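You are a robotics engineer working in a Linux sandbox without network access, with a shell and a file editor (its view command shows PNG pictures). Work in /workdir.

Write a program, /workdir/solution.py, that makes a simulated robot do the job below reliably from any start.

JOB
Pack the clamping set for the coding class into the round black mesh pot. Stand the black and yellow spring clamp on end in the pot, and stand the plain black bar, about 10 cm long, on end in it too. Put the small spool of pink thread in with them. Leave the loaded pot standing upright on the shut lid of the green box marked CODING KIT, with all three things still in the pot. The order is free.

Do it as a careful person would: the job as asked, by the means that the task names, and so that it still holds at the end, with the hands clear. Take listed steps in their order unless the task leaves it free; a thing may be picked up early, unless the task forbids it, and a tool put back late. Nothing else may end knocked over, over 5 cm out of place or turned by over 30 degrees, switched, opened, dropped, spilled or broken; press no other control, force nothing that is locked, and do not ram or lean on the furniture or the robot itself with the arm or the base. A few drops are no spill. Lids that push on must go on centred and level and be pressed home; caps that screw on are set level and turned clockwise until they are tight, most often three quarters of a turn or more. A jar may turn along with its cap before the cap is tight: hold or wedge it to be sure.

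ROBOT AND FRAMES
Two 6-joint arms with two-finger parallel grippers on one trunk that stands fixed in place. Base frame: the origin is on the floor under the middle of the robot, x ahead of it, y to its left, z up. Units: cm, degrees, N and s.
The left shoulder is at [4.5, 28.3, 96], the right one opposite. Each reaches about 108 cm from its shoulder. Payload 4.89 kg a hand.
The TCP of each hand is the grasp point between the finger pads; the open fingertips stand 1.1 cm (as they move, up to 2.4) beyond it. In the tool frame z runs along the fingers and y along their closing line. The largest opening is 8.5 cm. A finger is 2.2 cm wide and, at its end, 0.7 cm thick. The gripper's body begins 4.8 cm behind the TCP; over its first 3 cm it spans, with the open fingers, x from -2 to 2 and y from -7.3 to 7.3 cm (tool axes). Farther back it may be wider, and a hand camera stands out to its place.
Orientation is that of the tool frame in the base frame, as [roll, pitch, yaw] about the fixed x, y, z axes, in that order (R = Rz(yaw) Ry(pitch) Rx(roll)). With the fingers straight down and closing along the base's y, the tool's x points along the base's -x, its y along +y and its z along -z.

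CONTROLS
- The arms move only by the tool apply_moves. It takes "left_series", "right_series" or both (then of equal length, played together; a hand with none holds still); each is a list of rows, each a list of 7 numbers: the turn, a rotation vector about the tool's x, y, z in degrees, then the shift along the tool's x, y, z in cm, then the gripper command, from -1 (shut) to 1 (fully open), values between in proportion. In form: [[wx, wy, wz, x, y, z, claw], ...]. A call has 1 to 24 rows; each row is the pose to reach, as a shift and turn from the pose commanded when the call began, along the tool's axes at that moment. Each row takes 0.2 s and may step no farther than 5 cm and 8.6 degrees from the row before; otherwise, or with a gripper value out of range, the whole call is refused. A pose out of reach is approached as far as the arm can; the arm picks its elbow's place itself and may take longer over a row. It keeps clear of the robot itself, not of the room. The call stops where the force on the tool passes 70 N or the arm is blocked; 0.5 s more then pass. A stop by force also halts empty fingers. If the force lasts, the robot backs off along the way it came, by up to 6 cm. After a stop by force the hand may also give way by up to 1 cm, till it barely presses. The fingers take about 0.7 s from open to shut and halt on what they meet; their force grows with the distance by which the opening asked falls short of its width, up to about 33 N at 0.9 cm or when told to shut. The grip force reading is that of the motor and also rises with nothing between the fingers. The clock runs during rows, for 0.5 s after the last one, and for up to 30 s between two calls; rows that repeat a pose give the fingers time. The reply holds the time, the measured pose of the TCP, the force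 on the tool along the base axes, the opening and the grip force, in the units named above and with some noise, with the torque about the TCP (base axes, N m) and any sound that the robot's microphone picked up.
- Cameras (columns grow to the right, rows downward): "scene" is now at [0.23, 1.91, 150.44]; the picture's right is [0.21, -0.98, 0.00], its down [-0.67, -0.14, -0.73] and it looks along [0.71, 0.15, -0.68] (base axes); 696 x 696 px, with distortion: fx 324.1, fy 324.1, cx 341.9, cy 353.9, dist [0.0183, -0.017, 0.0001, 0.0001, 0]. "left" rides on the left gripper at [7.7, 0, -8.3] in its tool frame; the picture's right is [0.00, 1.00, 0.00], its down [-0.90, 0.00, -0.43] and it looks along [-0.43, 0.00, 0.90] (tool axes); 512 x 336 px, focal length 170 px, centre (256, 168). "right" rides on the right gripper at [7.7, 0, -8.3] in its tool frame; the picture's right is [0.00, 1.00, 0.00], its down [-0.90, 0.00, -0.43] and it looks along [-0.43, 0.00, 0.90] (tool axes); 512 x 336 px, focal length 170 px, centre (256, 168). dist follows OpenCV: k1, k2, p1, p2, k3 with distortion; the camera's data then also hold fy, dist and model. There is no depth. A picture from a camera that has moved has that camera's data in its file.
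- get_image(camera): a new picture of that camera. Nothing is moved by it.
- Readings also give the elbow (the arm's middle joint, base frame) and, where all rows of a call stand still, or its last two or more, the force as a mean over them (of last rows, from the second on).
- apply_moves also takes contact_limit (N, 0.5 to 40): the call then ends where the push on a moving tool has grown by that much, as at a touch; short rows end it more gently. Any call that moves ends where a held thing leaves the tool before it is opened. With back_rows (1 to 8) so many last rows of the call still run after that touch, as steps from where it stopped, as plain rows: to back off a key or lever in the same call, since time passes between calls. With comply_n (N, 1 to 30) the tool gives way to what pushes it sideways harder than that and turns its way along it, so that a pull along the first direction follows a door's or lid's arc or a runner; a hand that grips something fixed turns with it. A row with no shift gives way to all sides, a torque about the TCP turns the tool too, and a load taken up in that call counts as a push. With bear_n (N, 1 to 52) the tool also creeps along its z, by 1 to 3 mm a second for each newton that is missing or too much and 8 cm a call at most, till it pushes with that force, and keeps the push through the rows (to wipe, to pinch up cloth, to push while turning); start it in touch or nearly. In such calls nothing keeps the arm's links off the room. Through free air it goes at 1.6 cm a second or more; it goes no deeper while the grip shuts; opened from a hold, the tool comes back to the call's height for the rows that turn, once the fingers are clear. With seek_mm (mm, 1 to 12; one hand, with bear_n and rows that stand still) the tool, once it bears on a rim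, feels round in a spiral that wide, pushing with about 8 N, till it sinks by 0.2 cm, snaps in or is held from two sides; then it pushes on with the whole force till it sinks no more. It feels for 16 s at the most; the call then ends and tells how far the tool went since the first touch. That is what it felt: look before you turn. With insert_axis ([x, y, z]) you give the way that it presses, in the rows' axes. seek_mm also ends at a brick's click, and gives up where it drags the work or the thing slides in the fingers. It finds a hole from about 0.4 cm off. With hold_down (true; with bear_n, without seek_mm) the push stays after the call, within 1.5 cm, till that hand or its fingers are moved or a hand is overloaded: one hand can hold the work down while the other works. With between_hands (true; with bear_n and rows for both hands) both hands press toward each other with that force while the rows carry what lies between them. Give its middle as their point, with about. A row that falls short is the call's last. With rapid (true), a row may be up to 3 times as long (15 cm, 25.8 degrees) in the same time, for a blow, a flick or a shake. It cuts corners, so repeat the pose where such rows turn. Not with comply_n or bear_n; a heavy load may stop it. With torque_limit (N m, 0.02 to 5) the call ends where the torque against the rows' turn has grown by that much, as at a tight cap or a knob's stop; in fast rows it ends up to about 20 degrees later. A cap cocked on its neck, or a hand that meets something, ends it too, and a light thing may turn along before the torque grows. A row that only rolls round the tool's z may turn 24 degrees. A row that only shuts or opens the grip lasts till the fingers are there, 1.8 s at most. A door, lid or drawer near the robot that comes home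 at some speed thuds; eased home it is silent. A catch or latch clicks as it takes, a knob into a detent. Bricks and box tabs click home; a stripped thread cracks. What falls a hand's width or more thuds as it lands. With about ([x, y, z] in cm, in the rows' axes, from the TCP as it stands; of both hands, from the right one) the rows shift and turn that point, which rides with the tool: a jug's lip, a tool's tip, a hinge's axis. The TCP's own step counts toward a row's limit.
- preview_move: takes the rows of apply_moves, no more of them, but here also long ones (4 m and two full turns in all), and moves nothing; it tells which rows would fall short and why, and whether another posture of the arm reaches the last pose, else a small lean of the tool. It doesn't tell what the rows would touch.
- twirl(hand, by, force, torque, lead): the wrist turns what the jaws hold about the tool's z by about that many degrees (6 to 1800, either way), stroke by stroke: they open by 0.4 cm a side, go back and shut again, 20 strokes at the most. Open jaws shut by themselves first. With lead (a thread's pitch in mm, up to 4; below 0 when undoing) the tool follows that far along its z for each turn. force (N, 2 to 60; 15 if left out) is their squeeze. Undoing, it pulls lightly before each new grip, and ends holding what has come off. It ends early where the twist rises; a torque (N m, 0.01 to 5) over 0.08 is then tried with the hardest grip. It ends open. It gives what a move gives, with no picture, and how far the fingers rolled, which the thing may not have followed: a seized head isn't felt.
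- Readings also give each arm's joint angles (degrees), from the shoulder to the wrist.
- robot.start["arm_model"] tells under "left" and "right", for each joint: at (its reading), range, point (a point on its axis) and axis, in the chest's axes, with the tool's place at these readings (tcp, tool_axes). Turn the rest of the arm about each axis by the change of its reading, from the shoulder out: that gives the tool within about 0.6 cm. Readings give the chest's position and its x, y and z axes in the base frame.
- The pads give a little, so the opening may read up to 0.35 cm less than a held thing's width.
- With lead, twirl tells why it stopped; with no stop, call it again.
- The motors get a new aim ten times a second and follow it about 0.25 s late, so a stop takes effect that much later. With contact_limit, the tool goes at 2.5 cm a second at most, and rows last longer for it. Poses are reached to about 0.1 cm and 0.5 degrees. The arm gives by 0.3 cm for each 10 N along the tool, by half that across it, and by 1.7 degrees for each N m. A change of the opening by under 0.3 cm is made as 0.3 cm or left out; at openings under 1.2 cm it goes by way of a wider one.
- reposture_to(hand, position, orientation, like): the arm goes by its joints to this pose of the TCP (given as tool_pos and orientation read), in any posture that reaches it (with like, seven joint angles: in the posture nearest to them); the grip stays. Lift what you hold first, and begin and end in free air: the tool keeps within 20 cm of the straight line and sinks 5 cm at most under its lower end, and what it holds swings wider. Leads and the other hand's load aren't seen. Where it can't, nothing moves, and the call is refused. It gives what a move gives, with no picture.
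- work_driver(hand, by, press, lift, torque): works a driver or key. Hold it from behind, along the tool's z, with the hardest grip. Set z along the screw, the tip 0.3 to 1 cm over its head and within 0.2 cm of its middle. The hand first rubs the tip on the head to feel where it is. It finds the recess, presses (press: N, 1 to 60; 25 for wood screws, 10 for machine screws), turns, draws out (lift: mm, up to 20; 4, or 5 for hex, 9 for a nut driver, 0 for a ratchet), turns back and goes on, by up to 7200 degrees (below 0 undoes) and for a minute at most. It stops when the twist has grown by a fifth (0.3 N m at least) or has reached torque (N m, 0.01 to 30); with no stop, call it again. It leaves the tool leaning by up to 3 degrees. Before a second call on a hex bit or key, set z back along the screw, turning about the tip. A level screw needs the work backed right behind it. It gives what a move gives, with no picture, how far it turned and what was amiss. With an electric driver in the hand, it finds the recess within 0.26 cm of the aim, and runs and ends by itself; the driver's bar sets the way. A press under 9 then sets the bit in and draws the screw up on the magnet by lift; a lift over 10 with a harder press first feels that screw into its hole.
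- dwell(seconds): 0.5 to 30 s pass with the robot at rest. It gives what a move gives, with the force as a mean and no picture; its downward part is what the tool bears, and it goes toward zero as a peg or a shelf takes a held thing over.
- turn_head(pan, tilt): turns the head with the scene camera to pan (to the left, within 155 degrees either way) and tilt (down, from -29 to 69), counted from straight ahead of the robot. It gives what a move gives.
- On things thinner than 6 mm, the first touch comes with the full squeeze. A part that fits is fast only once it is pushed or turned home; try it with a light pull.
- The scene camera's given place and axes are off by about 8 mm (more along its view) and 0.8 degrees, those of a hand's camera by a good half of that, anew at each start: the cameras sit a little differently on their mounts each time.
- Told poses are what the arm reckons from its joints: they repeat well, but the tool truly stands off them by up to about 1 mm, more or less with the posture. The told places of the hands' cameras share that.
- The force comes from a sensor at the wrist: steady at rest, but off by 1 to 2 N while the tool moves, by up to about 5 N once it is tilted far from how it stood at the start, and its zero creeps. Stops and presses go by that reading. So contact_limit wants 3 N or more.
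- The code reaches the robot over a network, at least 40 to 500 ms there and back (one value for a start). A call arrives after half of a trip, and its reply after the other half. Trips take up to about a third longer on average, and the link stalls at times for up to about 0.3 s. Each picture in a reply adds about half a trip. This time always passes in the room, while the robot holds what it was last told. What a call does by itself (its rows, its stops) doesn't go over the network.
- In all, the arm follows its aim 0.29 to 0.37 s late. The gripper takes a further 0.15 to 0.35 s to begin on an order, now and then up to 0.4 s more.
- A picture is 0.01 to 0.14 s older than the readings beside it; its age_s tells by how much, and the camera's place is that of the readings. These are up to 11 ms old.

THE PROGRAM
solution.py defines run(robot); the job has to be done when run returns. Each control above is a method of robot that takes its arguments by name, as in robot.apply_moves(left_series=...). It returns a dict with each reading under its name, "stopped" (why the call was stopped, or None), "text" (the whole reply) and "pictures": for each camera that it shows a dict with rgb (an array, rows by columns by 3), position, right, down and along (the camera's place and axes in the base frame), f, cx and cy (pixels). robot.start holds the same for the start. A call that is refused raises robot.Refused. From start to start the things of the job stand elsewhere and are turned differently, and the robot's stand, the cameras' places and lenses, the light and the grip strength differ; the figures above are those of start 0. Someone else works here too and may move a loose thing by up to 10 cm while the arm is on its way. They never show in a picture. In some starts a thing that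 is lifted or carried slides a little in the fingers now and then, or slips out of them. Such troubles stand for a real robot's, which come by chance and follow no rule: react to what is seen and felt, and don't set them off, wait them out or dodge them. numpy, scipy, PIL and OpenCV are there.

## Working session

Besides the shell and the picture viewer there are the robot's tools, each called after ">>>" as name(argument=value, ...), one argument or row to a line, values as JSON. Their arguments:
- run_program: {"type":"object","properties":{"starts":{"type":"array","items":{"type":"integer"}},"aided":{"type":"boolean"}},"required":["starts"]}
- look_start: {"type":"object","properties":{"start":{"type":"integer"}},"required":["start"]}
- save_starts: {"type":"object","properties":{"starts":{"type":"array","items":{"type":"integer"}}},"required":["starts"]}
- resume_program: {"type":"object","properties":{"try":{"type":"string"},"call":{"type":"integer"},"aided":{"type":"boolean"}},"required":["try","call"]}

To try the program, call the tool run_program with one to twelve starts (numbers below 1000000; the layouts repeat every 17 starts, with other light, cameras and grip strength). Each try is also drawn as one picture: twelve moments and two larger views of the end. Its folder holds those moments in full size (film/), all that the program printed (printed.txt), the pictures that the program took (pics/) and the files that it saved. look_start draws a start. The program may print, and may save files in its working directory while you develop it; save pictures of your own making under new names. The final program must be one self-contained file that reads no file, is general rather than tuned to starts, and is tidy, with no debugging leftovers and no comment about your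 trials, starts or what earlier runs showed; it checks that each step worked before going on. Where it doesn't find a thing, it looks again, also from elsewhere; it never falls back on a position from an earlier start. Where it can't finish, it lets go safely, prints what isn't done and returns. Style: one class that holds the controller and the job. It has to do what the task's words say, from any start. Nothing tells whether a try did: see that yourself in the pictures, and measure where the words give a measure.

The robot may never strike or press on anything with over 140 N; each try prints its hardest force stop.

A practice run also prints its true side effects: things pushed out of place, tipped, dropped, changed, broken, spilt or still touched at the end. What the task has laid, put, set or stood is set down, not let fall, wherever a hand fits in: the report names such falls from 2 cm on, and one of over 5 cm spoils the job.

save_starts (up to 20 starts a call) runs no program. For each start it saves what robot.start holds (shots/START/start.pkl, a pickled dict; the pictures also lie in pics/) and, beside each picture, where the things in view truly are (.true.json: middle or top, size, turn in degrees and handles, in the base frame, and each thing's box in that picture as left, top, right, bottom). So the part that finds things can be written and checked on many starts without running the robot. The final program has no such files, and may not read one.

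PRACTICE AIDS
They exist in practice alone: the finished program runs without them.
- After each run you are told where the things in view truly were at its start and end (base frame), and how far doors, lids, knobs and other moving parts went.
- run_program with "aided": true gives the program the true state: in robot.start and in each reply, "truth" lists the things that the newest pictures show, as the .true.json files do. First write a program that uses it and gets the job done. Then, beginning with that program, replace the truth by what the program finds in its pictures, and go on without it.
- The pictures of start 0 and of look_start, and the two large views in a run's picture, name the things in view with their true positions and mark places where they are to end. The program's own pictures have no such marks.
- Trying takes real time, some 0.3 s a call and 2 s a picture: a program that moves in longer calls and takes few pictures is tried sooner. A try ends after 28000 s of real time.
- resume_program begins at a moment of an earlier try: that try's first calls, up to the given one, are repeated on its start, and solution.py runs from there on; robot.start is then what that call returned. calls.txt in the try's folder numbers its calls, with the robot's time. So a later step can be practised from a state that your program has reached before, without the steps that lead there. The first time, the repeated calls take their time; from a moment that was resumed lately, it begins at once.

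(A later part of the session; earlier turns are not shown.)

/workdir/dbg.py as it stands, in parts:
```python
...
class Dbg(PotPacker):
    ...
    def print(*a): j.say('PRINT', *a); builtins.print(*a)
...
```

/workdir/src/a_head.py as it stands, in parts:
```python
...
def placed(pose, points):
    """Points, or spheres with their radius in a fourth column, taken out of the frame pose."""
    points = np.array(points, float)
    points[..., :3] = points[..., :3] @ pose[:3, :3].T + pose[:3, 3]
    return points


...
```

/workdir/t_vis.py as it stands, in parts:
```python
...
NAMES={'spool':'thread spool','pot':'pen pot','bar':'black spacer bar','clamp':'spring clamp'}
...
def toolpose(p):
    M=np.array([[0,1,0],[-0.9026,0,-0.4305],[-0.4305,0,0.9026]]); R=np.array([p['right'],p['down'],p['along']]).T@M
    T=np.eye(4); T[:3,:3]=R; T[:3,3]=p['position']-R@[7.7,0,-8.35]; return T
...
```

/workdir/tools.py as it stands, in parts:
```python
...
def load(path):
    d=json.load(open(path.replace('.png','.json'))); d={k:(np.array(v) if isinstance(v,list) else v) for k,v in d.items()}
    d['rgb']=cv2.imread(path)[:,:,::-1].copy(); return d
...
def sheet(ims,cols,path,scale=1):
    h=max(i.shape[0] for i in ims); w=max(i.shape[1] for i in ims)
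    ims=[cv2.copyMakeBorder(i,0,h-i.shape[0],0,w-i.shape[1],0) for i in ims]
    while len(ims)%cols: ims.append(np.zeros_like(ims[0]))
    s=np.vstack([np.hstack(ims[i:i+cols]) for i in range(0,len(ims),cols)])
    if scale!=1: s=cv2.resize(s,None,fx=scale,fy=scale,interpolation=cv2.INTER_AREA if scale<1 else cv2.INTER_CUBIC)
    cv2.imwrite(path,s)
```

View /workdir/v/a.png

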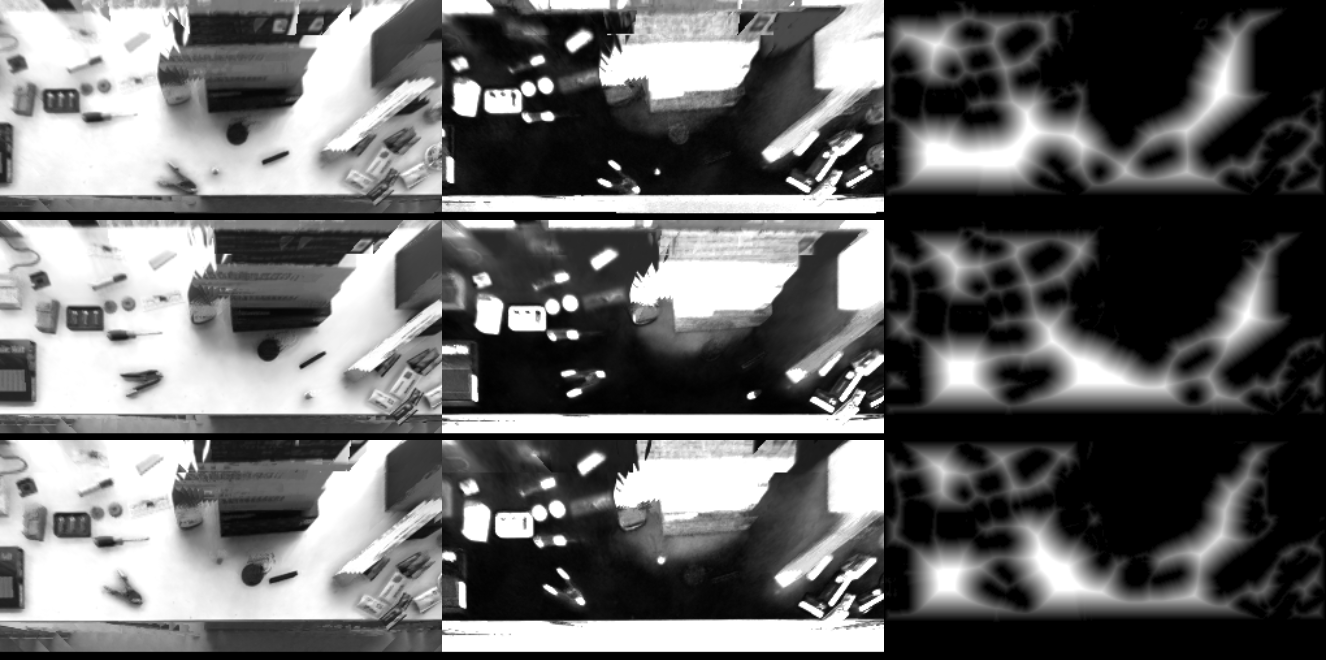

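>>> run_program(
  starts=[0,3,4,5,6,7],
  aided=true,
)

```text
start 0: the program ran to its end; ended at 269 s after 131 calls; force stops 0; side effects: none; picture: runs/011_start0/film.png
truly, at the start (base frame, cm): thread spool middle [53.9, 17.3, 83.6], turned -173.0 degrees; pen pot middle [68.0, 9.0, 86.4], turned 110.0 degrees; spring clamp middle [51.9, 29.7, 82.7], turned -121.0 degrees; black spacer bar middle [58.9, -5.3, 82.4], turned -159.0 degrees; kit box middle [92.0, 11.3, 103.4], turned -91.0 degrees
truly, at the end (base frame, cm): thread spool middle [91.4, 10.2, 109.2], turned 145.0 degrees; pen pot middle [90.1, 10.9, 111.6], turned 107.0 degrees; spring clamp middle [89.4, 8.5, 114.7], turned -170.0 degrees; black spacer bar middle [91.1, 12.8, 112.1], turned 134.0 degrees; kit box middle [92.0, 11.3, 103.4], turned -91.0 degrees; lamp pouch middle [45.6, -45.2, 82.3], turned -48.0 degrees; fan pouch middle [52.0, -57.1, 83.6], turned -60.0 degrees
truly, parts that move: spray bottle trigger turns from 0 (shut) to 20 (open) degrees: -0 at the start, -0 to -0 on the way, -0 at the end; science class set lid turns from 0 (shut) to 130 (open) degrees: -0 at the start, -0 to -0 on the way, -0 at the end; coding kit lid turns from 0 (shut) to 130 (open) degrees: -0 at the start, -0 to -0 on the way, -0 at the end; motors kit lid turns from 0 (shut) to 130 (open) degrees: -0 at the start, -0 to -0 on the way, -0 at the end; first circuits lid turns from 0 (shut) to 130 (open) degrees: -0 at the start, -0 to -0 on the way, -0 at the end; middle window handle turns from 0 (shut) to 110 (open) degrees: -0 at the start, -0 to -0 on the way, -0 at the end
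CHEAT pot 33
CHEAT pot 34

start 3: the program ran to its end; ended at 335 s after 203 calls; force stops 0; side effects: none; picture: runs/011_start3/film.png
truly, at the start (base frame, cm): thread spool middle [58.3, -13.4, 83.6], turned 70.0 degrees; pen pot middle [53.8, -6.2, 86.4], turned 177.0 degrees; spring clamp middle [57.2, 17.7, 82.7], turned -102.0 degrees; black spacer bar middle [53.9, -21.1, 82.4], turned -106.0 degrees; kit box middle [92.0, 1.3, 103.4], turned -91.0 degrees
truly, at the end (base frame, cm): thread spool middle [91.8, -0.1, 109.2], turned -74.0 degrees; pen pot middle [90.3, 0.8, 111.6], turned 172.0 degrees; spring clamp middle [90.1, -1.7, 114.7], turned -155.0 degrees; black spacer bar middle [91.0, 2.6, 112.1], turned 119.0 degrees; kit box middle [92.0, 1.3, 103.4], turned -91.0 degrees; lamp pouch middle [45.6, -55.2, 82.3], turned -48.0 degrees; light sensor pouch middle [49.9, -47.0, 82.2], turned -119.0 degrees
truly, parts that move: spray bottle trigger turns from 0 (shut) to 20 (open) degrees: -0 at the start, -0 to -0 on the way, -0 at the end; science class set lid turns from 0 (shut) to 130 (open) degrees: -0 at the start, -0 to -0 on the way, -0 at the end; first circuits lid turns from 0 (shut) to 130 (open) degrees: -0 at the start, -0 to -0 on the way, -0 at the end; coding kit lid turns from 0 (shut) to 130 (open) degrees: -0 at the start, -0 to -0 on the way, -0 at the end; motors kit lid turns from 0 (shut) to 130 (open) degrees: -0 at the start, -0 to -0 on the way, -0 at the end; middle window handle turns from 0 (shut) to 110 (open) degrees: -0 at the start, -0 to -0 on the way, -0 at the end
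Setback: a move was cut short.
CHEAT pot 44
CHEAT pot 45
Setback: the clamp does not get to the floor of the pot.
CHEAT pot 46
Setback: the pot is off its place.
CHEAT pot 47

start 4: the program ran to its end; ended at 593 s after 364 calls; force stops 0; side effects: none; picture: runs/011_start4/film.png
truly, at the start (base frame, cm): thread spool middle [64.4, -8.7, 83.6], turned -145.0 degrees; pen pot middle [54.2, 17.1, 86.4], turned -94.0 degrees; spring clamp middle [58.3, 65.2, 82.7], turned 57.0 degrees; black spacer bar middle [69.4, 13.6, 82.4], turned -119.0 degrees; kit box middle [92.0, 11.3, 103.4], turned -91.0 degrees
truly, at the end (base frame, cm): thread spool middle [90.2, 11.2, 108.5], turned -30.0 degrees; pen pot middle [91.1, 10.9, 111.6], turned 15.0 degrees; spring clamp middle [91.9, 12.9, 114.7], turned -29.0 degrees; black spacer bar middle [88.9, 12.4, 112.1], turned -120.0 degrees; kit box middle [92.0, 11.3, 103.4], turned -91.0 degrees; lamp pouch middle [45.6, -45.2, 82.3], turned -48.0 degrees; fan pouch middle [52.0, -57.1, 83.6], turned -60.0 degrees
truly, parts that move: spray bottle trigger turns from 0 (shut) to 20 (open) degrees: -0 at the start, -0 to -0 on the way, -0 at the end; science class set lid turns from 0 (shut) to 130 (open) degrees: -0 at the start, -0 to -0 on the way, -0 at the end; coding kit lid turns from 0 (shut) to 130 (open) degrees: -0 at the start, -0 to -0 on the way, -0 at the end; first circuits lid turns from 0 (shut) to 130 (open) degrees: -0 at the start, -0 to -0 on the way, -0 at the end; motors kit lid turns from 0 (shut) to 130 (open) degrees: -0 at the start, -0 to -0 on the way, -0 at the end; middle window handle turns from 0 (shut) to 110 (open) degrees: -0 at the start, -0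 to -0 on the way, -0 at the end
CHEAT bar 25
Setback: the bar is not where it was.
Setback: a move was cut short.
Setback: the bar has missed the pot.
Setback: the clamp does not get to the floor of the pot.
Setback: the pot is off its place.
Setback: the clamp does not get to the floor of the pot.
Setback: the pot is off its place.
Setback: the clamp does not get to the floor of the pot.
Setback: the pot is off its place.
Setback: the clamp does not get to the floor of the pot.
Setback: the pot is off its place.
Setback: the clamp does not get to the floor of the pot.

start 5: the program ran to its end; ended at 631 s after 404 calls; force stops 0; side effects: pen pot tipped; foam strip on the floor; thread on the floor; clamp was dropped, not set down; picture: runs/011_start5/film.png
truly, at the start (base frame, cm): thread spool middle [52.3, -24.3, 83.6], turned -132.0 degrees; pen pot middle [49.6, 10.8, 86.4], turned -119.0 degrees; spring clamp middle [63.5, 28.3, 82.7], turned 160.0 degrees; black spacer bar middle [64.8, -0.6, 82.4], turned -170.0 degrees; kit box middle [92.0, 6.3, 103.4], turned -91.0 degrees
truly, at the end (base frame, cm): thread spool middle [44.7, 18.3, 2.1], turned -38.0 degrees; spring clamp middle [51.8, 39.8, 86.8], turned -74.0 degrees; black spacer bar middle [42.2, 21.8, 0.8], turned 25.0 degrees; kit box middle [92.0, 6.3, 103.4], turned -91.0 degrees; lamp pouch middle [45.6, -50.2, 82.3], turned -48.0 degrees
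truly, parts that move: spray bottle trigger turns from 0 (shut) to 20 (open) degrees: -0 at the start, -0 to -0 on the way, -0 at the end; science class set lid turns from 0 (shut) to 130 (open) degrees: -0 at the start, -0 to -0 on the way, -0 at the end; coding kit lid turns from 0 (shut) to 130 (open) degrees: -0 at the start, -0 to -0 on the way, -0 at the end; first circuits lid turns from 0 (shut) to 130 (open) degrees: -0 at the start, -0 to -0 on the way, -0 at the end; motors kit lid turns from 0 (shut) to 130 (open) degrees: -0 at the start, -0 to -0 on the way, -0 at the end; middle window handle turns from 0 (shut) to 110 (open) degrees: -0 at the start, -0 to -0 on the way, -0 at the end
Setback: a move was cut short.
CHEAT pot 44
Setback: the clamp does not get to the floor of the pot.
CHEAT pot 45
Setback: the pot is off its place.
CHEAT pot 46
Setback: the clamp does not get to the floor of the pot.
CHEAT pot 47
Setback: the pot is off its place.
CHEAT pot 48
Setback: the clamp does not get to the floor of the pot.
CHEAT pot 49
Setback: the pot is off its place.
CHEAT pot 50
Setback: the clamp does not get to the floor of the pot.
Setback: the pot is not where it was.
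Setback: the pot is not where it was.
Setback: the pot is not where it was.
Setback: the pot is not where it was.
Setback: the pot is not where it was.
Setback: the pot is not where it was.
Setback: the pot is not where it was.
Setback: the pot is not where it was.
Setback: a move was cut short.
Not done

start 6: the program ran to its end; ended at 416 s after 226 calls; force stops 0; side effects: clamp/arm is still touched; picture: runs/011_start6/film.png
truly, at the start (base frame, cm): thread spool middle [58.1, 10.4, 83.6], turned -81.0 degrees; pen pot middle [72.0, 5.5, 86.4], turned 160.0 degrees; spring clamp middle [72.5, 28.3, 82.7], turned -168.0 degrees; black spacer bar middle [55.0, -26.3, 82.4], turned 2.0 degrees; kit box middle [97.0, 6.3, 103.4], turned -91.0 degrees
truly, at the end (base frame, cm): thread spool middle [72.8, 4.8, 84.0], turned -125.0 degrees; pen pot middle [72.2, 5.7, 86.4], turned 160.0 degrees; spring clamp middle [23.9, 47.9, 117.7], turned 165.0 degrees; black spacer bar middle [73.6, 7.4, 86.9], turned -52.0 degrees; kit box middle [97.0, 6.3, 103.4], turned -91.0 degrees; lamp pouch middle [50.6, -50.2, 82.3], turned -48.0 degrees
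truly, parts that move: science class set lid turns from 0 (shut) to 130 (open) degrees: -0 at the start, -0 to -0 on the way, -0 at the end; spray bottle trigger turns from 0 (shut) to 20 (open) degrees: -0 at the start, -0 to -0 on the way, -0 at the end; coding kit lid turns from 0 (shut) to 130 (open) degrees: -0 at the start, -0 to -0 on the way, -0 at the end; motors kit lid turns from 0 (shut) to 130 (open) degrees: -0 at the start, -0 to -0 on the way, -0 at the end; first circuits lid turns from 0 (shut) to 130 (open) degrees: -0 at the start, -0 to -0 on the way, -0 at the end
CHEAT spool 19
CHEAT pot 27
Setback: a move was cut short.
CHEAT pot 44
Setback: the clamp has caught on the rim.
CHEAT pot 45
Setback: the clamp has caught on the rim.
CHEAT pot 46
Setback: the clamp has caught on the rim.
CHEAT pot 47
Setback: the clamp has caught on the rim.
CHEAT pot 48
CHEAT pot 49
Setback: the clamp has caught on the rim.
CHEAT pot 50
Setback: the clamp has caught on the rim.
CHEAT pot 51
Setback: the clamp has caught on the rim.
CHEAT pot 52
Setback: the clamp has caught on the rim.
CHEAT pot 53
Setback: the clamp has caught on the rim.
CHEAT pot 54
Setback: the clamp has caught on the rim.
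CHEAT pot 55
Setback: the clamp has caught on the rim.
CHEAT pot 56
Setback: the clamp has caught on the rim.
CHEAT pot 57
Setback: the clamp has caught on the rim.
CHEAT pot 58
Setback: the clamp has caught on the rim.
CHEAT pot 59
Setback: the clamp has caught on the rim.
CHEAT pot 60
Setback: the clamp has caught on the rim.
Not done

start 7: the program ran to its end; ended at 1009 s after 480 calls; force stops 0; side effects: clamp/arm is still touched; picture: runs/011_start7/film.png
truly, at the start (base frame, cm): thread spool middle [51.0, 12.4, 83.6], turned -101.0 degrees; pen pot middle [63.4, 12.1, 86.4], turned -82.0 degrees; spring clamp middle [71.6, 28.0, 82.7], turned 72.0 degrees; black spacer bar middle [54.8, 3.3, 82.4], turned 7.0 degrees; kit box middle [92.0, 6.3, 103.4], turned -91.0 degrees
truly, at the end (base frame, cm): thread spool middle [59.4, 25.3, 84.0], turned 147.0 degrees; pen pot middle [60.0, 27.4, 86.4], turned -112.0 degrees; spring clamp middle [25.0, 47.9, 116.5], turned 163.0 degrees; black spacer bar middle [61.9, 27.5, 86.9], turned 108.0 degrees; kit box middle [92.0, 6.3, 103.4], turned -91.0 degrees; lamp pouch middle [45.6, -50.2, 82.3], turned -48.0 degrees
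truly, parts that move: spray bottle trigger turns from 0 (shut) to 20 (open) degrees: -0 at the start, -0 to -0 on the way, -0 at the end; science class set lid turns from 0 (shut) to 130 (open) degrees: -0 at the start, -0 to -0 on the way, -0 at the end; coding kit lid turns from 0 (shut) to 130 (open) degrees: -0 at the start, -0 to -0 on the way, -0 at the end; motors kit lid turns from 0 (shut) to 130 (open) degrees: -0 at the start, -0 to -0 on the way, -0 at the end; first circuits lid turns from 0 (shut) to 130 (open) degrees: -0 at the start, -0 to -0 on the way, -0 at the end
Setback: the bar has missed the pot.
Setback: the bar has missed the pot.
CHEAT pot 37
Setback: the bar does not get to the floor of the pot.
CHEAT pot 38
CHEAT pot 40
Setback: the bar does not get to the floor of the pot.
CHEAT pot 41
CHEAT pot 42
CHEAT pot 43
Setback: the bar does not get to the floor of the pot.
CHEAT pot 44
CHEAT pot 46
Setback: the bar does not get to the floor of the pot.
CHEAT pot 49
Setback: the bar does not get to the floor of the pot.
CHEAT pot 50
CHEAT pot 52
Setback: the bar does not get to the floor of the pot.
CHEAT pot 53
CHEAT pot 54
CHEAT pot 55
Setback: the bar does not get to the floor of the pot.
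CHEAT pot 56
CHEAT pot 58
Setback: the bar does not get to the floor of the pot.
CHEAT pot 59
Setback: the bar does not get to the floor of the pot.
CHEAT pot 72
Setback: the clamp has caught on the rim.
Setback: the clamp does not get to the floor of the pot.
CHEAT pot 74
Setback: the pot is off its place.
Setback: the clamp does not get to the floor of the pot.
CHEAT pot 76
Setback: the pot is off its place.
Setback: the clamp does not get to the floor of the pot.
Not done
```

```bash
cd /workdir && for s in 0 3 4 5 6 7; do echo == $s; grep -n -A1 -B0 "left the tool\|held thing" runs/011_start$s/trace.txt | cut -c1-230 | head -4; done; echo; sed -n '/plan clamp/,$p' runs/011_start3/trace.txt | sed 's/spool:[^z]*z[0-9.]* //; s/bar:[^z]*z[0-9.]* //' | cut -c1-200 | head -62
```

```text
== 0
== 3
54: 171.5   STOP left stopped in row 5 (left hand): the held thing left the tool; the commanded pose is now the measured one short [0.09, -0.02, -7.95] F [1.0, 0.3, -0.4] op 0.0 z 90.4
55- 171.5 PRINT Setback: a move was cut short.
== 4
54: 186.0   STOP left stopped in row 6 (left hand): the held thing left the tool; the commanded pose is now the measured one short [3.78, -3.76, 6.56] F [0.2, -0.3, 0.0] op 0.0 z 109.81 heard: thud
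55- 186.0 PRINT Setback: a move was cut short.
== 5
55: 183.3   STOP left stopped in row 5 (left hand): the held thing left the tool; the commanded pose is now the measured one short [0.0, -0.15, -7.88] F [0.0, -0.1, -0.4] op 0.0 z 90.5
56- 183.3 PRINT Setback: a move was cut short.
--
167: 627.4   STOP left stopped in row 4 (left hand): the held thing left the tool; the commanded pose is now the measured one short [-0.07, 0.07, -0.06] F [1.3, -0.7, -0.4] op 0.0 z 126.94 heard: thud
== 6
54: 178.5   STOP left stopped in row 5 (left hand): the held thing left the tool; the commanded pose is now the measured one short [0.02, -0.06, -7.52] F [-0.6, -1.1, 0.3] op 0.0 z 90.86
55- 178.5 PRINT Setback: a move was cut short.
== 7

 154.2 plan clamp left tilt 56.36 slot 30.0 cpu 0.06
 163.2 PIC 30 pack/take pot:[53.7, -5.7, 86.4] t0 z81.5 bar:[54.2, -3.9, 86.9] t90 z81.9
 163.2   fit clamp 0/1 found [0.85, 0.87, 0.72] m 0.54 moved [0.68, 0.08] err [-0.37, -0.21, 0.0] 
 165.1 PIC 31 pack/take pot:[53.7, -5.7, 86.4] t0 z81.5 bar:[54.2, -3.9, 86.9] t90 z81.9
 165.1   fit clamp 0/1 found [0.67, 0.66, 0.62] m 0.45 moved [0.15, 0.16] err [-0.39, -0.05, 0.0] 
 170.2   grip 1.51 27.3
 171.5   STOP left stopped in row 5 (left hand): the held thing left the tool; the commanded pose is now the measured one short [0.09, -0.02, -7.95] F [1.0, 0.3, -0.4] op 0.0 z 90.4
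 171.5 PRINT Setback: a move was cut short.
 192.9 search clamp [54.5, 19.5, 82.7] true [56.7, 18.2, 82.7] 2
 192.9 plan clamp left tilt 56.36 slot 30.0 cpu 0.05
 198.7 PIC 41 pack/take pot:[53.7, -5.7, 86.4] t0 z81.5 bar:[54.2, -3.9, 86.9] t90 z81.9
 198.7   fit clamp 0/1 found [0.79, 0.86, 0.75] m 0.54 moved [1.37, 2.46] err [-0.43, -0.27, 0.0] 
 200.8 PIC 42 pack/take pot:[53.7, -5.7, 86.4] t0 z81.5 bar:[54.2, -3.9, 86.9] t90 z81.9
 200.8   fit clamp 0/1 found [0.73, 0.58, 0.62] m 0.44 moved [0.14, 0.02] err [-0.42, -0.13, 0.0] 
 205.9   grip 1.51 26.7
 208.5 PIC 43 pack/take pot:[53.7, -5.7, 86.4] t0 z81.5 clamp:[56.3, 18.3, 96.8] t3 z95.6
 208.5   fit clamp 7/13 found [0.47, 0.9, 0.47] m 0.38 moved [1.52, 4.77] err [-0.32, 0.28, 0.27] 
 208.5 plan clamp left tilt 63.29 slot 30.0 cpu 0.01
 215.8 PIC 44 pack/insert pot:[53.7, -5.7, 86.4] t0 z81.5 clamp:[55.0, -7.6, 100.2] t90 z92.6
 215.8   fit clamp 5/13 found [0.86, 0.61, 0.55] m 0.35 moved [1.26, 5.51] err [0.17, 0.32, -0.08] 
 215.8   fit pot 0/1 found [0.47, 0.1] m 0.08 moved [0.31, 0.0] err [-0.17, 0.1, 0.0] NONE
 215.8   CHEAT pot
 220.1 PIC 45 pack/insert pot:[53.7, -5.7, 86.4] t0 z81.5 clamp:[54.2, -7.9, 100.9] t84 z93.2
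 220.1   fit clamp 6/13 found [0.76, 0.63, 0.53] m 0.34 moved [0.11, 0.8] err [0.23, 0.3, -0.21] 
 220.1   fit pot 0/1 found [0.43, 0.21] m 0.08 moved [0.23, 0.0] err [-0.23, 0.03, 0.0] NONE
 220.1   CHEAT pot
 229.5   STOP left touch short [0.02, 0.02, 3.03] F [-0.5, 0.1, 1.1] op 1.49 z 100.09
 233.2   STOP left touch short [0.01, -0.04, 2.98] F [-0.5, 0.1, 0.2] op 1.49 z 100.1
 236.9   STOP left touch short [-0.01, 0.06, 3.08] F [-0.4, 0.5, 1.0] op 1.44 z 100.18
 240.7   STOP left touch short [0.05, -0.05, 3.11] F [-0.7, 0.3, 0.5] op 1.44 z 100.17
 244.3   STOP left touch short [-0.05, -0.0, 3.2] F [-0.6, 0.6, 0.7] op 1.44 z 100.2
 248.3   STOP left touch short [0.0, -0.01, 3.15] F [-0.4, 0.5, 0.6] op 1.44 z 100.25
 249.4 PRINT Setback: the clamp does not get to the floor of the pot.
 252.6 plan clamp left tilt 57.15 slot 30.0 cpu 0.02
 254.2 PIC 46 pack/insert pot:[52.5, -6.4, 86.4] t0 z81.5 clamp:[54.0, -7.8, 100.5] t80 z92.8
 254.2   fit clamp 6/13 found [0.84, 0.57, 0.54] m 0.31 moved [0.73, 4.46] err [0.24, 0.34, -0.24] 
 254.2   fit pot 0/1 found [0.16, 0.33] m 0.05 moved [1.01, 0.0] err [1.87, 1.46, 0.0] 
 254.2   CHEAT pot
 254.2 PRINT Setback: the pot is off its place.
 260.0 plan clamp left tilt 61.43 slot 30.0 cpu 0.02
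 261.6 PIC 47 pack/insert pot:[52.5, -6.4, 86.4] t0 z81.5 clamp:[52.9, -8.7, 100.9] t84 z93.2
 261.6   fit clamp 6/13 found [0.74, 0.52, 0.52] m 0.32 moved [0.23, 1.12] err [0.27, 0.32, -0.13] 
 261.6   fit pot 0/1 found [0.44, 0.1] m 0.08 moved [0.27, 0.0] err [-0.22, 0.15, 0.0] NONE
 261.6   CHEAT pot
 271.2   STOP left touch short [0.03, 0.01, 2.94] F [-1.3, 0.5, 1.1] op 1.39 z 100.25
 278.4   STOP left touch short [-0.09, -0.01, 1.04] F [-0.4, -0.2, 0.6] op 1.39 z 96.01
 278.4 PIC 48 pack/insert pot:[51.9, -6.6, 86.4] t0 z81.5 clamp:[51.9, -9.1, 89.6] t83 z81.9
 278.4   fit clamp 6/13 found [0.3, 0.5, 0.54] m 0.25 moved [0.33, 1.43] err [0.19, 0.41, -0.27] 
 278.4   fit pot 0/1 found [0.27, 0.49] m 0.12 moved [0.9, 0.0] err [-0.29, 0.08, 0.0] 
 287.3 PIC 49 inspect_pot pot:[51.9, -6.6, 86.4] t0 z81.5 clamp:[51.9, -9.1, 89.6] t83 z81.9
 287.3   fit pot 0/1 found [0.56, 0.48] m 0.16 moved [0.17, 0.0] err [-0.12, 0.05, 0.0] 
 287.3   fit spool 0/1 found [0.0, 0.89, 1.0] m 0.38 moved [0.67, 0.0] err [0.01, 0.13, 0.05] 
 287.3   fit clamp 0/1 found [0.65, 1.0, 0.66] m 0.54 moved [0.27, 1.58] err [0.03, 0.37, -0.13] 
 298.4 PIC 50 shelve/take pot:[51.9, -6.6, 86.4] t0 z81.5 clamp:[51.9, -9.1, 89.6] t83 z81.9
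 298.4   fit pot 0/1 found [0.26, 0.49] m 0.15 moved [0.12, 0.0] err [0.0, 0.06, 0.0] 
 300.3 PIC 51 shelve/take pot:[51.9, -6.6, 86.4] t0 z81.5 clamp:[51.9, -9.1, 89.6] t83 z81.9
 300.3   fit pot 0/1 found [0.28, 0.58] m 0.14 moved [0.14, 0.0] err [0.14, 0.02, 0.0] 
 307.4   grip 7.97 26.0
 310.1 PIC 52 shelve/take pot:[51.9, -6.5, 100.4] t0 z95.5 clamp:[51.9, -9.1, 103.5] t83 z95.9
 318.1 PIC 53 shelve pot:[90.3, 0.8, 116.9] t1 z111.9 clamp:[90.1, -1.7, 120.1] t84 z112.4
 324.0   STOP right touch short [-0.17, 0.3, 2.63] F [-0.4, 1.5, 1.2] op 7.87 z 114.33
 328.3 PIC 54 shelve pot:[90.3, 0.8, 111.6] t0 z106.7 clamp:[90.1, -1.7, 114.7] t84 z107.1
```

```bash
cd /workdir && grep -h "grip" runs/011_start*/trace.txt | awk '{printf "%s/%s ",$3,$4}'; echo; sed -n '1,/plan clamp/p' runs/011_start3/trace.txt | cut -c1-200 | sed -n '16,46p'; python3 vf.py 3 011_start3 x1 43 44 45 47 48 49
```

```text
2.77/32.8 1.59/32.5 1.48/32.8 7.81/32.3 2.76/26.6 1.61/26.6 1.51/27.3 1.51/26.7 7.97/26.0 2.79/27.7 1.6/28.0 1.6/27.4 1.6/27.8 1.52/27.6 7.88/27.7 2.77/21.0 1.59/21.2 1.52/20.9 1.55/20.6 2.76/35.8 1.6/35.5 1.56/35.5 1.56/36.0 2.75/42.7 1.6/42.4 1.56/42.6 1.5/43.1 
  71.9 plan spool right tilt 6.38 slot -44.0 cpu 0.1
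  80.5 PIC 21 pack/insert spool:[54.6, -6.9, 95.7] t10 z93.2 pot:[53.8, -6.2, 86.4] t0 z81.5
  80.5   fit spool 6/13 found [0.57, 1.0, 1.0] m 0.49 moved [0.04, 4.6] err [0.34, -0.35, -0.38] 
  80.5   fit pot 0/1 found [0.64, 0.88] m 0.33 moved [0.29, 0.0] err [0.05, -0.07, 0.0] 
  90.8 PIC 22 pack/insert spool:[55.0, -7.4, 85.9] t5 z83.6 pot:[53.8, -6.2, 86.4] t0 z81.5
  90.8   fit spool 6/13 found [0.29, 0.97, 1.0] m 0.43 moved [0.3, 0.3] err [0.59, -0.51, -0.42] 
  90.8   fit pot 0/1 found [0.47, 0.63] m 0.23 moved [0.11, 0.0] err [-0.02, 0.01, 0.0] 
  99.0 PIC 23 inspect_pot spool:[54.7, -7.0, 84.0] t0 z81.9 pot:[53.8, -6.2, 86.4] t0 z81.5
  99.0   fit pot 0/1 found [0.83, 0.8] m 0.25 moved [0.14, 0.0] err [0.12, 0.0, 0.0] 
  99.0   fit spool 0/1 found [0.19, 1.0, 1.0] m 0.41 moved [1.27, 0.0] err [0.16, 0.01, 0.05] 
  99.0 plan bar right tilt 46.0 slot 37.0 cpu 0.1
 106.8 PIC 24 pack/take spool:[54.7, -7.0, 84.0] t0 z81.9 pot:[53.8, -6.2, 86.4] t0 z81.5
 106.8   fit bar 0/1 found [1.0] m 0.56 moved [0.29, 1.51] err [-0.15, -0.01, 0.0] 
 108.6 PIC 25 pack/take spool:[54.7, -7.0, 84.0] t0 z81.9 pot:[53.8, -6.2, 86.4] t0 z81.5
 108.6   fit bar 0/1 found [0.94] m 0.53 moved [0.05, 0.27] err [-0.17, 0.01, 0.0] 
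 113.7   grip 1.61 26.6
 116.3 PIC 26 pack/take spool:[54.7, -7.0, 84.0] t0 z81.9 pot:[53.8, -6.2, 86.4] t0 z81.5 bar:[53.9, -21.2, 96.4] t0 z95.5
 116.3   fit bar 6/13 found [1.0] m 0.65 moved [0.59, 2.02] err [0.1, -0.02, -0.33] 
 116.3 plan bar right tilt 43.99 slot 37.0 cpu 0.06
 124.3 PIC 27 pack/insert spool:[54.7, -7.0, 84.0] t0 z81.9 pot:[53.8, -6.2, 86.4] t0 z81.5 bar:[55.2, -5.3, 98.3] t88 z93.2
 124.3   fit bar 6/13 found [0.59] m 0.25 moved [0.07, 1.39] err [0.3, 0.27, -0.1] NONE
 124.3   fit pot 0/1 found [0.67, 0.36] m 0.16 moved [0.11, 0.0] err [0.09, 0.11, 0.0] 
 132.5   STOP right touch short [0.05, 0.01, 2.92] F [0.6, 0.2, 1.1] op 1.61 z 96.26
 136.2   STOP right touch short [-0.07, 0.0, 2.9] F [-0.1, 0.7, 1.5] op 1.61 z 96.24
 140.0   STOP right touch short [0.1, 0.01, 2.82] F [0.6, 0.5, 0.0] op 1.61 z 96.16
 147.4   STOP right touch short [-0.11, -0.02, 1.09] F [0.0, 0.7, 0.7] op 1.61 z 92.03
 147.4 PIC 28 pack/insert spool:[54.5, -7.0, 84.0] t0 z81.9 pot:[53.8, -6.1, 86.4] t0 z81.5 bar:[54.4, -4.1, 86.9] t88 z81.9
 147.4   fit bar 5/13 found [0.39] m 0.13 moved [0.4, 2.11] err [0.9, 0.64, -0.12] NONE
 147.4   fit pot 0/1 found [0.31, 0.44] m 0.14 moved [0.16, 0.0] err [-0.05, 0.09, 0.0] 
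 154.2 PIC 29 inspect_pot spool:[54.5, -6.7, 84.0] t0 z81.9 pot:[53.7, -5.7, 86.4] t0 z81.5 bar:[54.2, -3.9, 86.9] t90 z81.9
 154.2   fit pot 0/1 found [0.83, 0.74] m 0.25 moved [0.26, 0.0] err [0.09, -0.05, 0.0] 
```

View /workdir/v/a.png

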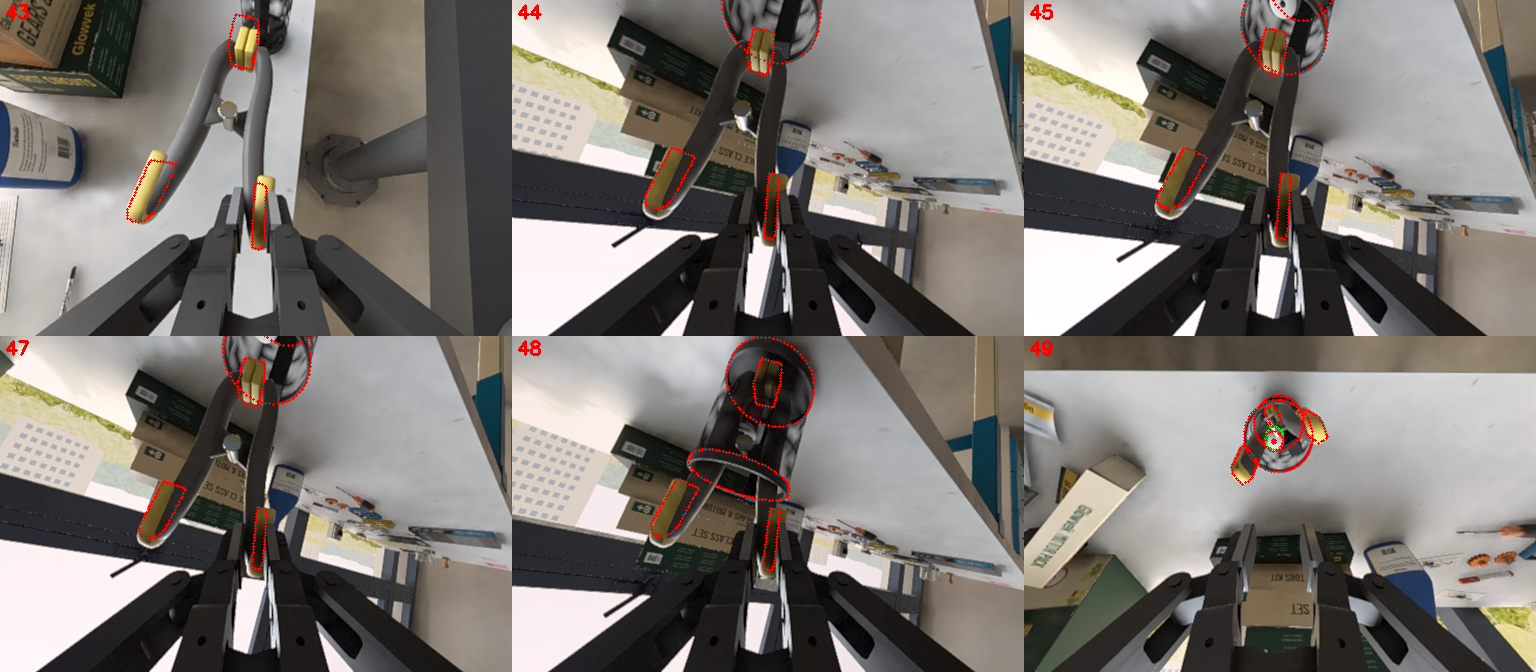

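```bash
cd /workdir && cat > t_h.py <<'E'
from t_vis import *
for d in sys.argv[1:]:
    L=pickle.load(open(f'runs/{d}/log.pkl','rb'))['log']; print(d); last=None; line=''
    for i,e in enumerate(L):
        n=e['load']
        if not n or NAMES[n] not in e['truth']: last=None; continue
        t=e['truth'][NAMES[n]]; T=toolpose(e['pic']); c=placed(np.linalg.inv(T),t['centre'])
        if n!=last:
            if line: print(line)
            y=min((1.95,-1.95),key=lambda y:np.linalg.norm(placed(e['hold'],[0,y,LENGTH[n]/2])-c)) if n=='clamp' else 0
            ref=placed(e['hold'],[0,y,LENGTH[n]/2]); line=f'  {n}:'; prev=None
        last=n
        if prev is None or np.linalg.norm(c-prev)>0.2: line+=f' {i}:{np.round(c-ref,1).tolist()}'.replace(', ',','); prev=c
    print(line)
E
python3 t_h.py 011_start{0,3,4,5,6,7} 008_start{0,1,2}; python3 - <<'E'
import pickle
L=pickle.load(open('/workdir/runs/011_start4/log.pkl','rb'))['log']; print(L[30]['truth']['black spacer bar']); print(L[-1]['truth']['thread spool'])
E
sed -n '/plan bar/,/plan clamp/p' runs/011_start4/trace.txt | sed 's/spool:[^z]*z[0-9.]* //; s/pot:[^z]*z[0-9.]* //' | cut -c1-170 | grep -v "STOP.*touch"| head -50
```

```text
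011_start0
  spool: 20:[0.0,-0.0,-0.0]
  bar: 26:[0.2,0.0,0.3]
  clamp: 32:[0.0,-0.1,-0.0]
  pot: 38:[-0.0,0.0,0.1]
011_start3
  spool: 20:[0.1,-0.1,-0.1]
  bar: 26:[0.1,0.0,0.1]
  clamp: 43:[-0.2,-0.2,-0.3] 44:[-0.0,0.1,0.3] 46:[0.1,0.3,0.5]
  pot: 52:[-0.1,0.1,-0.2]
011_start4
  spool: 20:[0.1,0.0,-0.0]
  bar: 26:[0.0,0.1,0.0] 27:[-0.1,-0.1,0.2]
  bar: 41:[-0.1,-0.0,-0.1]
  bar: 53:[0.0,-0.0,0.0]
  clamp: 64:[-0.1,0.1,0.1] 65:[-0.4,0.2,0.5] 67:[-0.4,0.1,0.3] 68:[-0.2,0.3,0.8] 69:[-0.4,0.1,0.8] 71:[-0.2,0.4,1.1] 73:[0.2,0.6,1.5] 75:[0.1,0.5,1.8]
  pot: 81:[0.0,-0.1,0.1] 82:[0.3,0.1,0.5]
011_start5
  spool: 20:[-0.0,-0.1,-0.1]
  bar: 26:[0.1,0.1,0.0] 27:[0.0,-0.1,0.2]
  clamp: 43:[0.1,-0.4,-0.0] 45:[0.2,-0.6,0.0] 47:[0.3,-0.4,-0.1] 48:[0.8,-0.6,0.1] 50:[0.8,-0.5,-0.1] 51:[0.9,-0.5,-0.8] 55:[0.7,-0.5,-0.0] 61:[0.7,-0.5,0.4] 62:[0.5,-0.5,0.7] 65:[0.3,-0.5,1.0] 69:[0.2,-0.6,1.2] 71:[0.0,-0.5,1.6] 72:[-0.1,-0.5,1.7] 81:[-0.5,-0.6,2.2] 82:[-1.1,-0.6,3.1] 90:[-1.1,-0.5,3.3] 91:[-1.2,-0.7,3.5] 111:[-1.3,-0.7,4.1] 122:[-1.3,-0.8,5.3]
011_start6
  spool: 20:[0.1,-0.0,0.0]
  bar: 26:[-0.0,0.0,-0.1] 28:[0.3,0.0,0.2]
  clamp: 43:[0.1,-0.1,0.0] 54:[0.1,0.1,0.0] 55:[0.3,0.2,0.2]
011_start7
  spool: 20:[0.2,-0.0,-0.1]
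  bar: 26:[-0.0,0.1,-0.1] 29:[0.1,0.0,0.0] 31:[-0.1,0.0,-0.1] 32:[0.1,0.0,0.0] 53:[0.1,0.1,-0.2]
  clamp: 67:[-0.3,-0.6,-0.0]
  clamp: 71:[-0.2,-0.1,-0.1] 72:[-0.0,0.1,0.0]
008_start0
  spool: 19:[0.1,0.0,-0.0] 21:[0.1,-0.0,0.2]
  bar: 25:[0.1,0.0,0.2]
  clamp: 31:[-4.3,0.4,3.5] 32:[-4.3,0.7,3.5] 33:[-4.7,0.5,3.6]
  pot: 37:[0.0,-0.0,0.2]
008_start1
  spool: 19:[0.2,-0.0,-0.1]
  bar: 25:[0.1,0.1,0.1]
  clamp: 31:[-0.1,0.4,-0.2]
  pot: 37:[0.0,-0.0,-0.0]
008_start2
  spool: 19:[0.2,0.0,-0.0]
  bar: 25:[-0.0,0.0,0.0]
  clamp: 31:[-0.0,0.2,-0.1]
  pot: 37:[0.0,-0.0,0.0]
{'name': 'black spacer bar', 'centre': [68.4, 11.2, 82.4], 'size': [1.6, 10.0, 1.8], 'yaw': -1.0, 'tilt': 0, 'foot_top_z': [81.5, 83.3]}
{'name': 'thread spool', 'centre': [90.2, 11.2, 108.5], 'size': [2.8, 2.8, 4.3], 'yaw': -30.0, 'tilt': 90, 'foot_top_z': [106.9, 110.1]}
  92.8 plan bar None cpu 0.38
 103.9 PIC 24 pack/make_room/take pot:[54.2, 17.1, 86.4] t0 z81.5
 103.9   fit bar 0/1 found [0.64] m 0.19 moved [0.81, 4.26] err [-0.04, -0.05, 0.0] 
 106.2 PIC 25 pack/make_room/take pot:[54.2, 17.1, 86.4] t0 z81.5
 106.2   fit bar 0/1 found [0.59] m 0.22 moved [0.06, 0.12] err [0.02, -0.06, 0.0] NONE
 106.2   CHEAT bar
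 111.7   grip 1.6 28.0
 114.4 PIC 26 pack/make_room/take bar:[69.4, 13.6, 96.4] t0 z95.5
 114.4   fit bar 12/13 found [0.57] m 0.12 moved [0.25, 2.12] err [-2.21, 1.23, -2.83] NONE
 122.9 PIC 27 pack/make_room/put_aside bar:[62.1, 5.0, 90.2] t4 z88.9
 122.9   fit bar 6/13 found [0.8] m 0.45 moved [0.86, 4.28] err [-0.11, 0.1, -0.28] 
 132.5 plan bar left tilt 46.0 slot 37.0 cpu 0.08
 141.1 PIC 28 pack/take pot:[54.2, 17.1, 86.4] t0 z81.5
 141.1   fit bar 0/1 found [1.0] m 0.45 moved [0.07, 0.38] err [0.04, 0.09, 0.0] 
 143.1 PIC 29 pack/take pot:[54.2, 17.1, 86.4] t0 z81.5
 143.1   fit bar 0/1 found [0.0] m -0.0 moved [0.21, 0.18] err [-5.16, -4.82, 0.0] NONE
 143.1 PRINT Setback: the bar is not where it was.
 166.0 search bar [68.0, 11.0, 82.4] true [68.4, 11.2, 82.4] 0
 166.0 plan bar left tilt 46.0 slot 37.0 cpu 0.14
 171.9 PIC 39 pack/take pot:[54.2, 17.1, 86.4] t0 z81.5
 171.9   fit bar 0/1 found [0.84] m 0.27 moved [0.21, 0.81] err [-0.15, -0.09, 0.0] 
 174.1 PIC 40 pack/take pot:[54.2, 17.1, 86.4] t0 z81.5
 174.1   fit bar 0/1 found [0.79] m 0.23 moved [0.1, 0.18] err [-0.07, -0.1, 0.0] 
 179.4   grip 1.6 27.4
 182.1 PIC 41 pack/take bar:[68.4, 11.2, 96.4] t0 z95.5
 182.1   fit bar 6/13 found [0.93] m 0.41 moved [0.31, 2.18] err [-0.06, -0.21, -0.1] 
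 182.1 plan bar left tilt 43.82 slot 37.0 cpu 0.04
 186.0   STOP left stopped in row 6 (left hand): the held thing left the tool; the commanded pose is now the measured one short [3.78, -3.76, 6.56] F [0.2, -0.3, 0.0] op 
 186.0 PRINT Setback: a move was cut short.
 205.1 search bar [62.0, 10.5, 82.4] true [62.6, 10.5, 82.4] 0
 205.1 plan bar left tilt 46.0 slot 37.0 cpu 0.09
 211.1 PIC 51 pack/take pot:[54.2, 17.1, 86.4] t0 z81.5
 211.1   fit bar 0/1 found [1.0] m 0.46 moved [0.36, 2.78] err [0.0, -0.01, 0.0] 
 213.3 PIC 52 pack/take pot:[54.2, 17.1, 86.4] t0 z81.5
 213.3   fit bar 0/1 found [1.0] m 0.46 moved [0.08, 0.33] err [-0.04, -0.06, 0.0] 
 218.8   grip 1.6 27.8
 221.6 PIC 53 pack/take bar:[62.6, 10.4, 96.4] t0 z95.5
 221.6   fit bar 6/13 found [0.96] m 0.56 moved [0.29, 0.77] err [0.02, 0.1, -0.22] 
 221.6 plan bar left tilt 45.27 slot 37.0 cpu 0.05
 229.6 PIC 54 pack/insert bar:[55.6, 18.1, 98.3] t89 z93.2
 229.6   fit bar 5/13 found [0.8] m 0.48 moved [0.97, 6.57] err [0.5, 0.36, -0.18] 
 229.6   fit pot 0/1 found [0.81, 0.54] m 0.33 moved [0.18, 0.0] err [-0.02, -0.07, 0.0] 
 232.3 PIC 55 pack/insert bar:[55.0, 17.7, 98.3] t84 z93.3
 232.3   fit bar 7/13 found [0.81] m 0.49 moved [0.89, 3.78] err [0.4, 0.25, -0.09] 
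 232.3   fit pot 0/1 found [0.8, 0.61] m 0.37 moved [0.02, 0.0] err [-0.04, -0.08, 0.0] 
 235.2 PIC 56 pack/insert bar:[55.2, 17.9, 98.4] t92 z93.3
 235.2   fit bar 6/13 found [0.77] m 0.47 moved [0.31, 2.41] err [0.34, 0.14, -0.11] 
 235.2   fit pot 0/1 found [0.79, 0.53] m 0.32 moved [0.03, 0.0] err [-0.03, -0.11, 0.0] 
 250.7 PIC 57 pack/insert bar:[55.4, 18.9, 87.0] t95 z81.9
 250.7   fit bar 4/13 found [0.67] m 0.31 moved [1.04, 2.78] err [1.24, 0.76, -0.02] 
```

```bash
cd /workdir && python3 - <<'E'
from t_vis import *
out=[]
for d,i in (('011_start3',42),('011_start3',43),('011_start0',32),('011_start0',33)):
    e=pickle.load(open(f'runs/{d}/log.pkl','rb'))['log'][i]; im=e['pic']['rgb'][:,:,::-1]
    x0=110 if (d[-1]=='3') else 110
    out.append(cv2.resize((255*(im[0:270,100:400]/255.)**.8).astype(np.uint8),None,fx=2.3,fy=2.3,interpolation=cv2.INTER_CUBIC)); print(e['truth']['spring clamp'])
sheet(out,2,'v/a.png')
E
```

```text
{'name': 'spring clamp', 'centre': [56.7, 18.2, 82.7], 'size': [15.2, 4.3, 2.3], 'yaw': -99.0, 'tilt': 2, 'foot_top_z': [81.4, 84.1], 'handles': [[55.2, 22.1, 82.6]]}
{'name': 'spring clamp', 'centre': [56.3, 18.3, 96.8], 'size': [15.2, 4.3, 2.3], 'yaw': -95.0, 'tilt': 3, 'foot_top_z': [95.6, 98.1], 'handles': [[54.4, 22.1, 96.7]]}
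{'name': 'spring clamp', 'centre': [51.7, 29.8, 96.7], 'size': [15.2, 4.3, 2.3], 'yaw': -117.0, 'tilt': 1, 'foot_top_z': [95.3, 98.0], 'handles': [[51.4, 34.1, 96.6]]}
{'name': 'spring clamp', 'centre': [67.7, 6.8, 101.0], 'size': [15.2, 4.3, 2.3], 'yaw': -169.0, 'tilt': 86, 'foot_top_z': [93.3, 108.7], 'handles': [[67.1, 8.8, 104.7]]}
```

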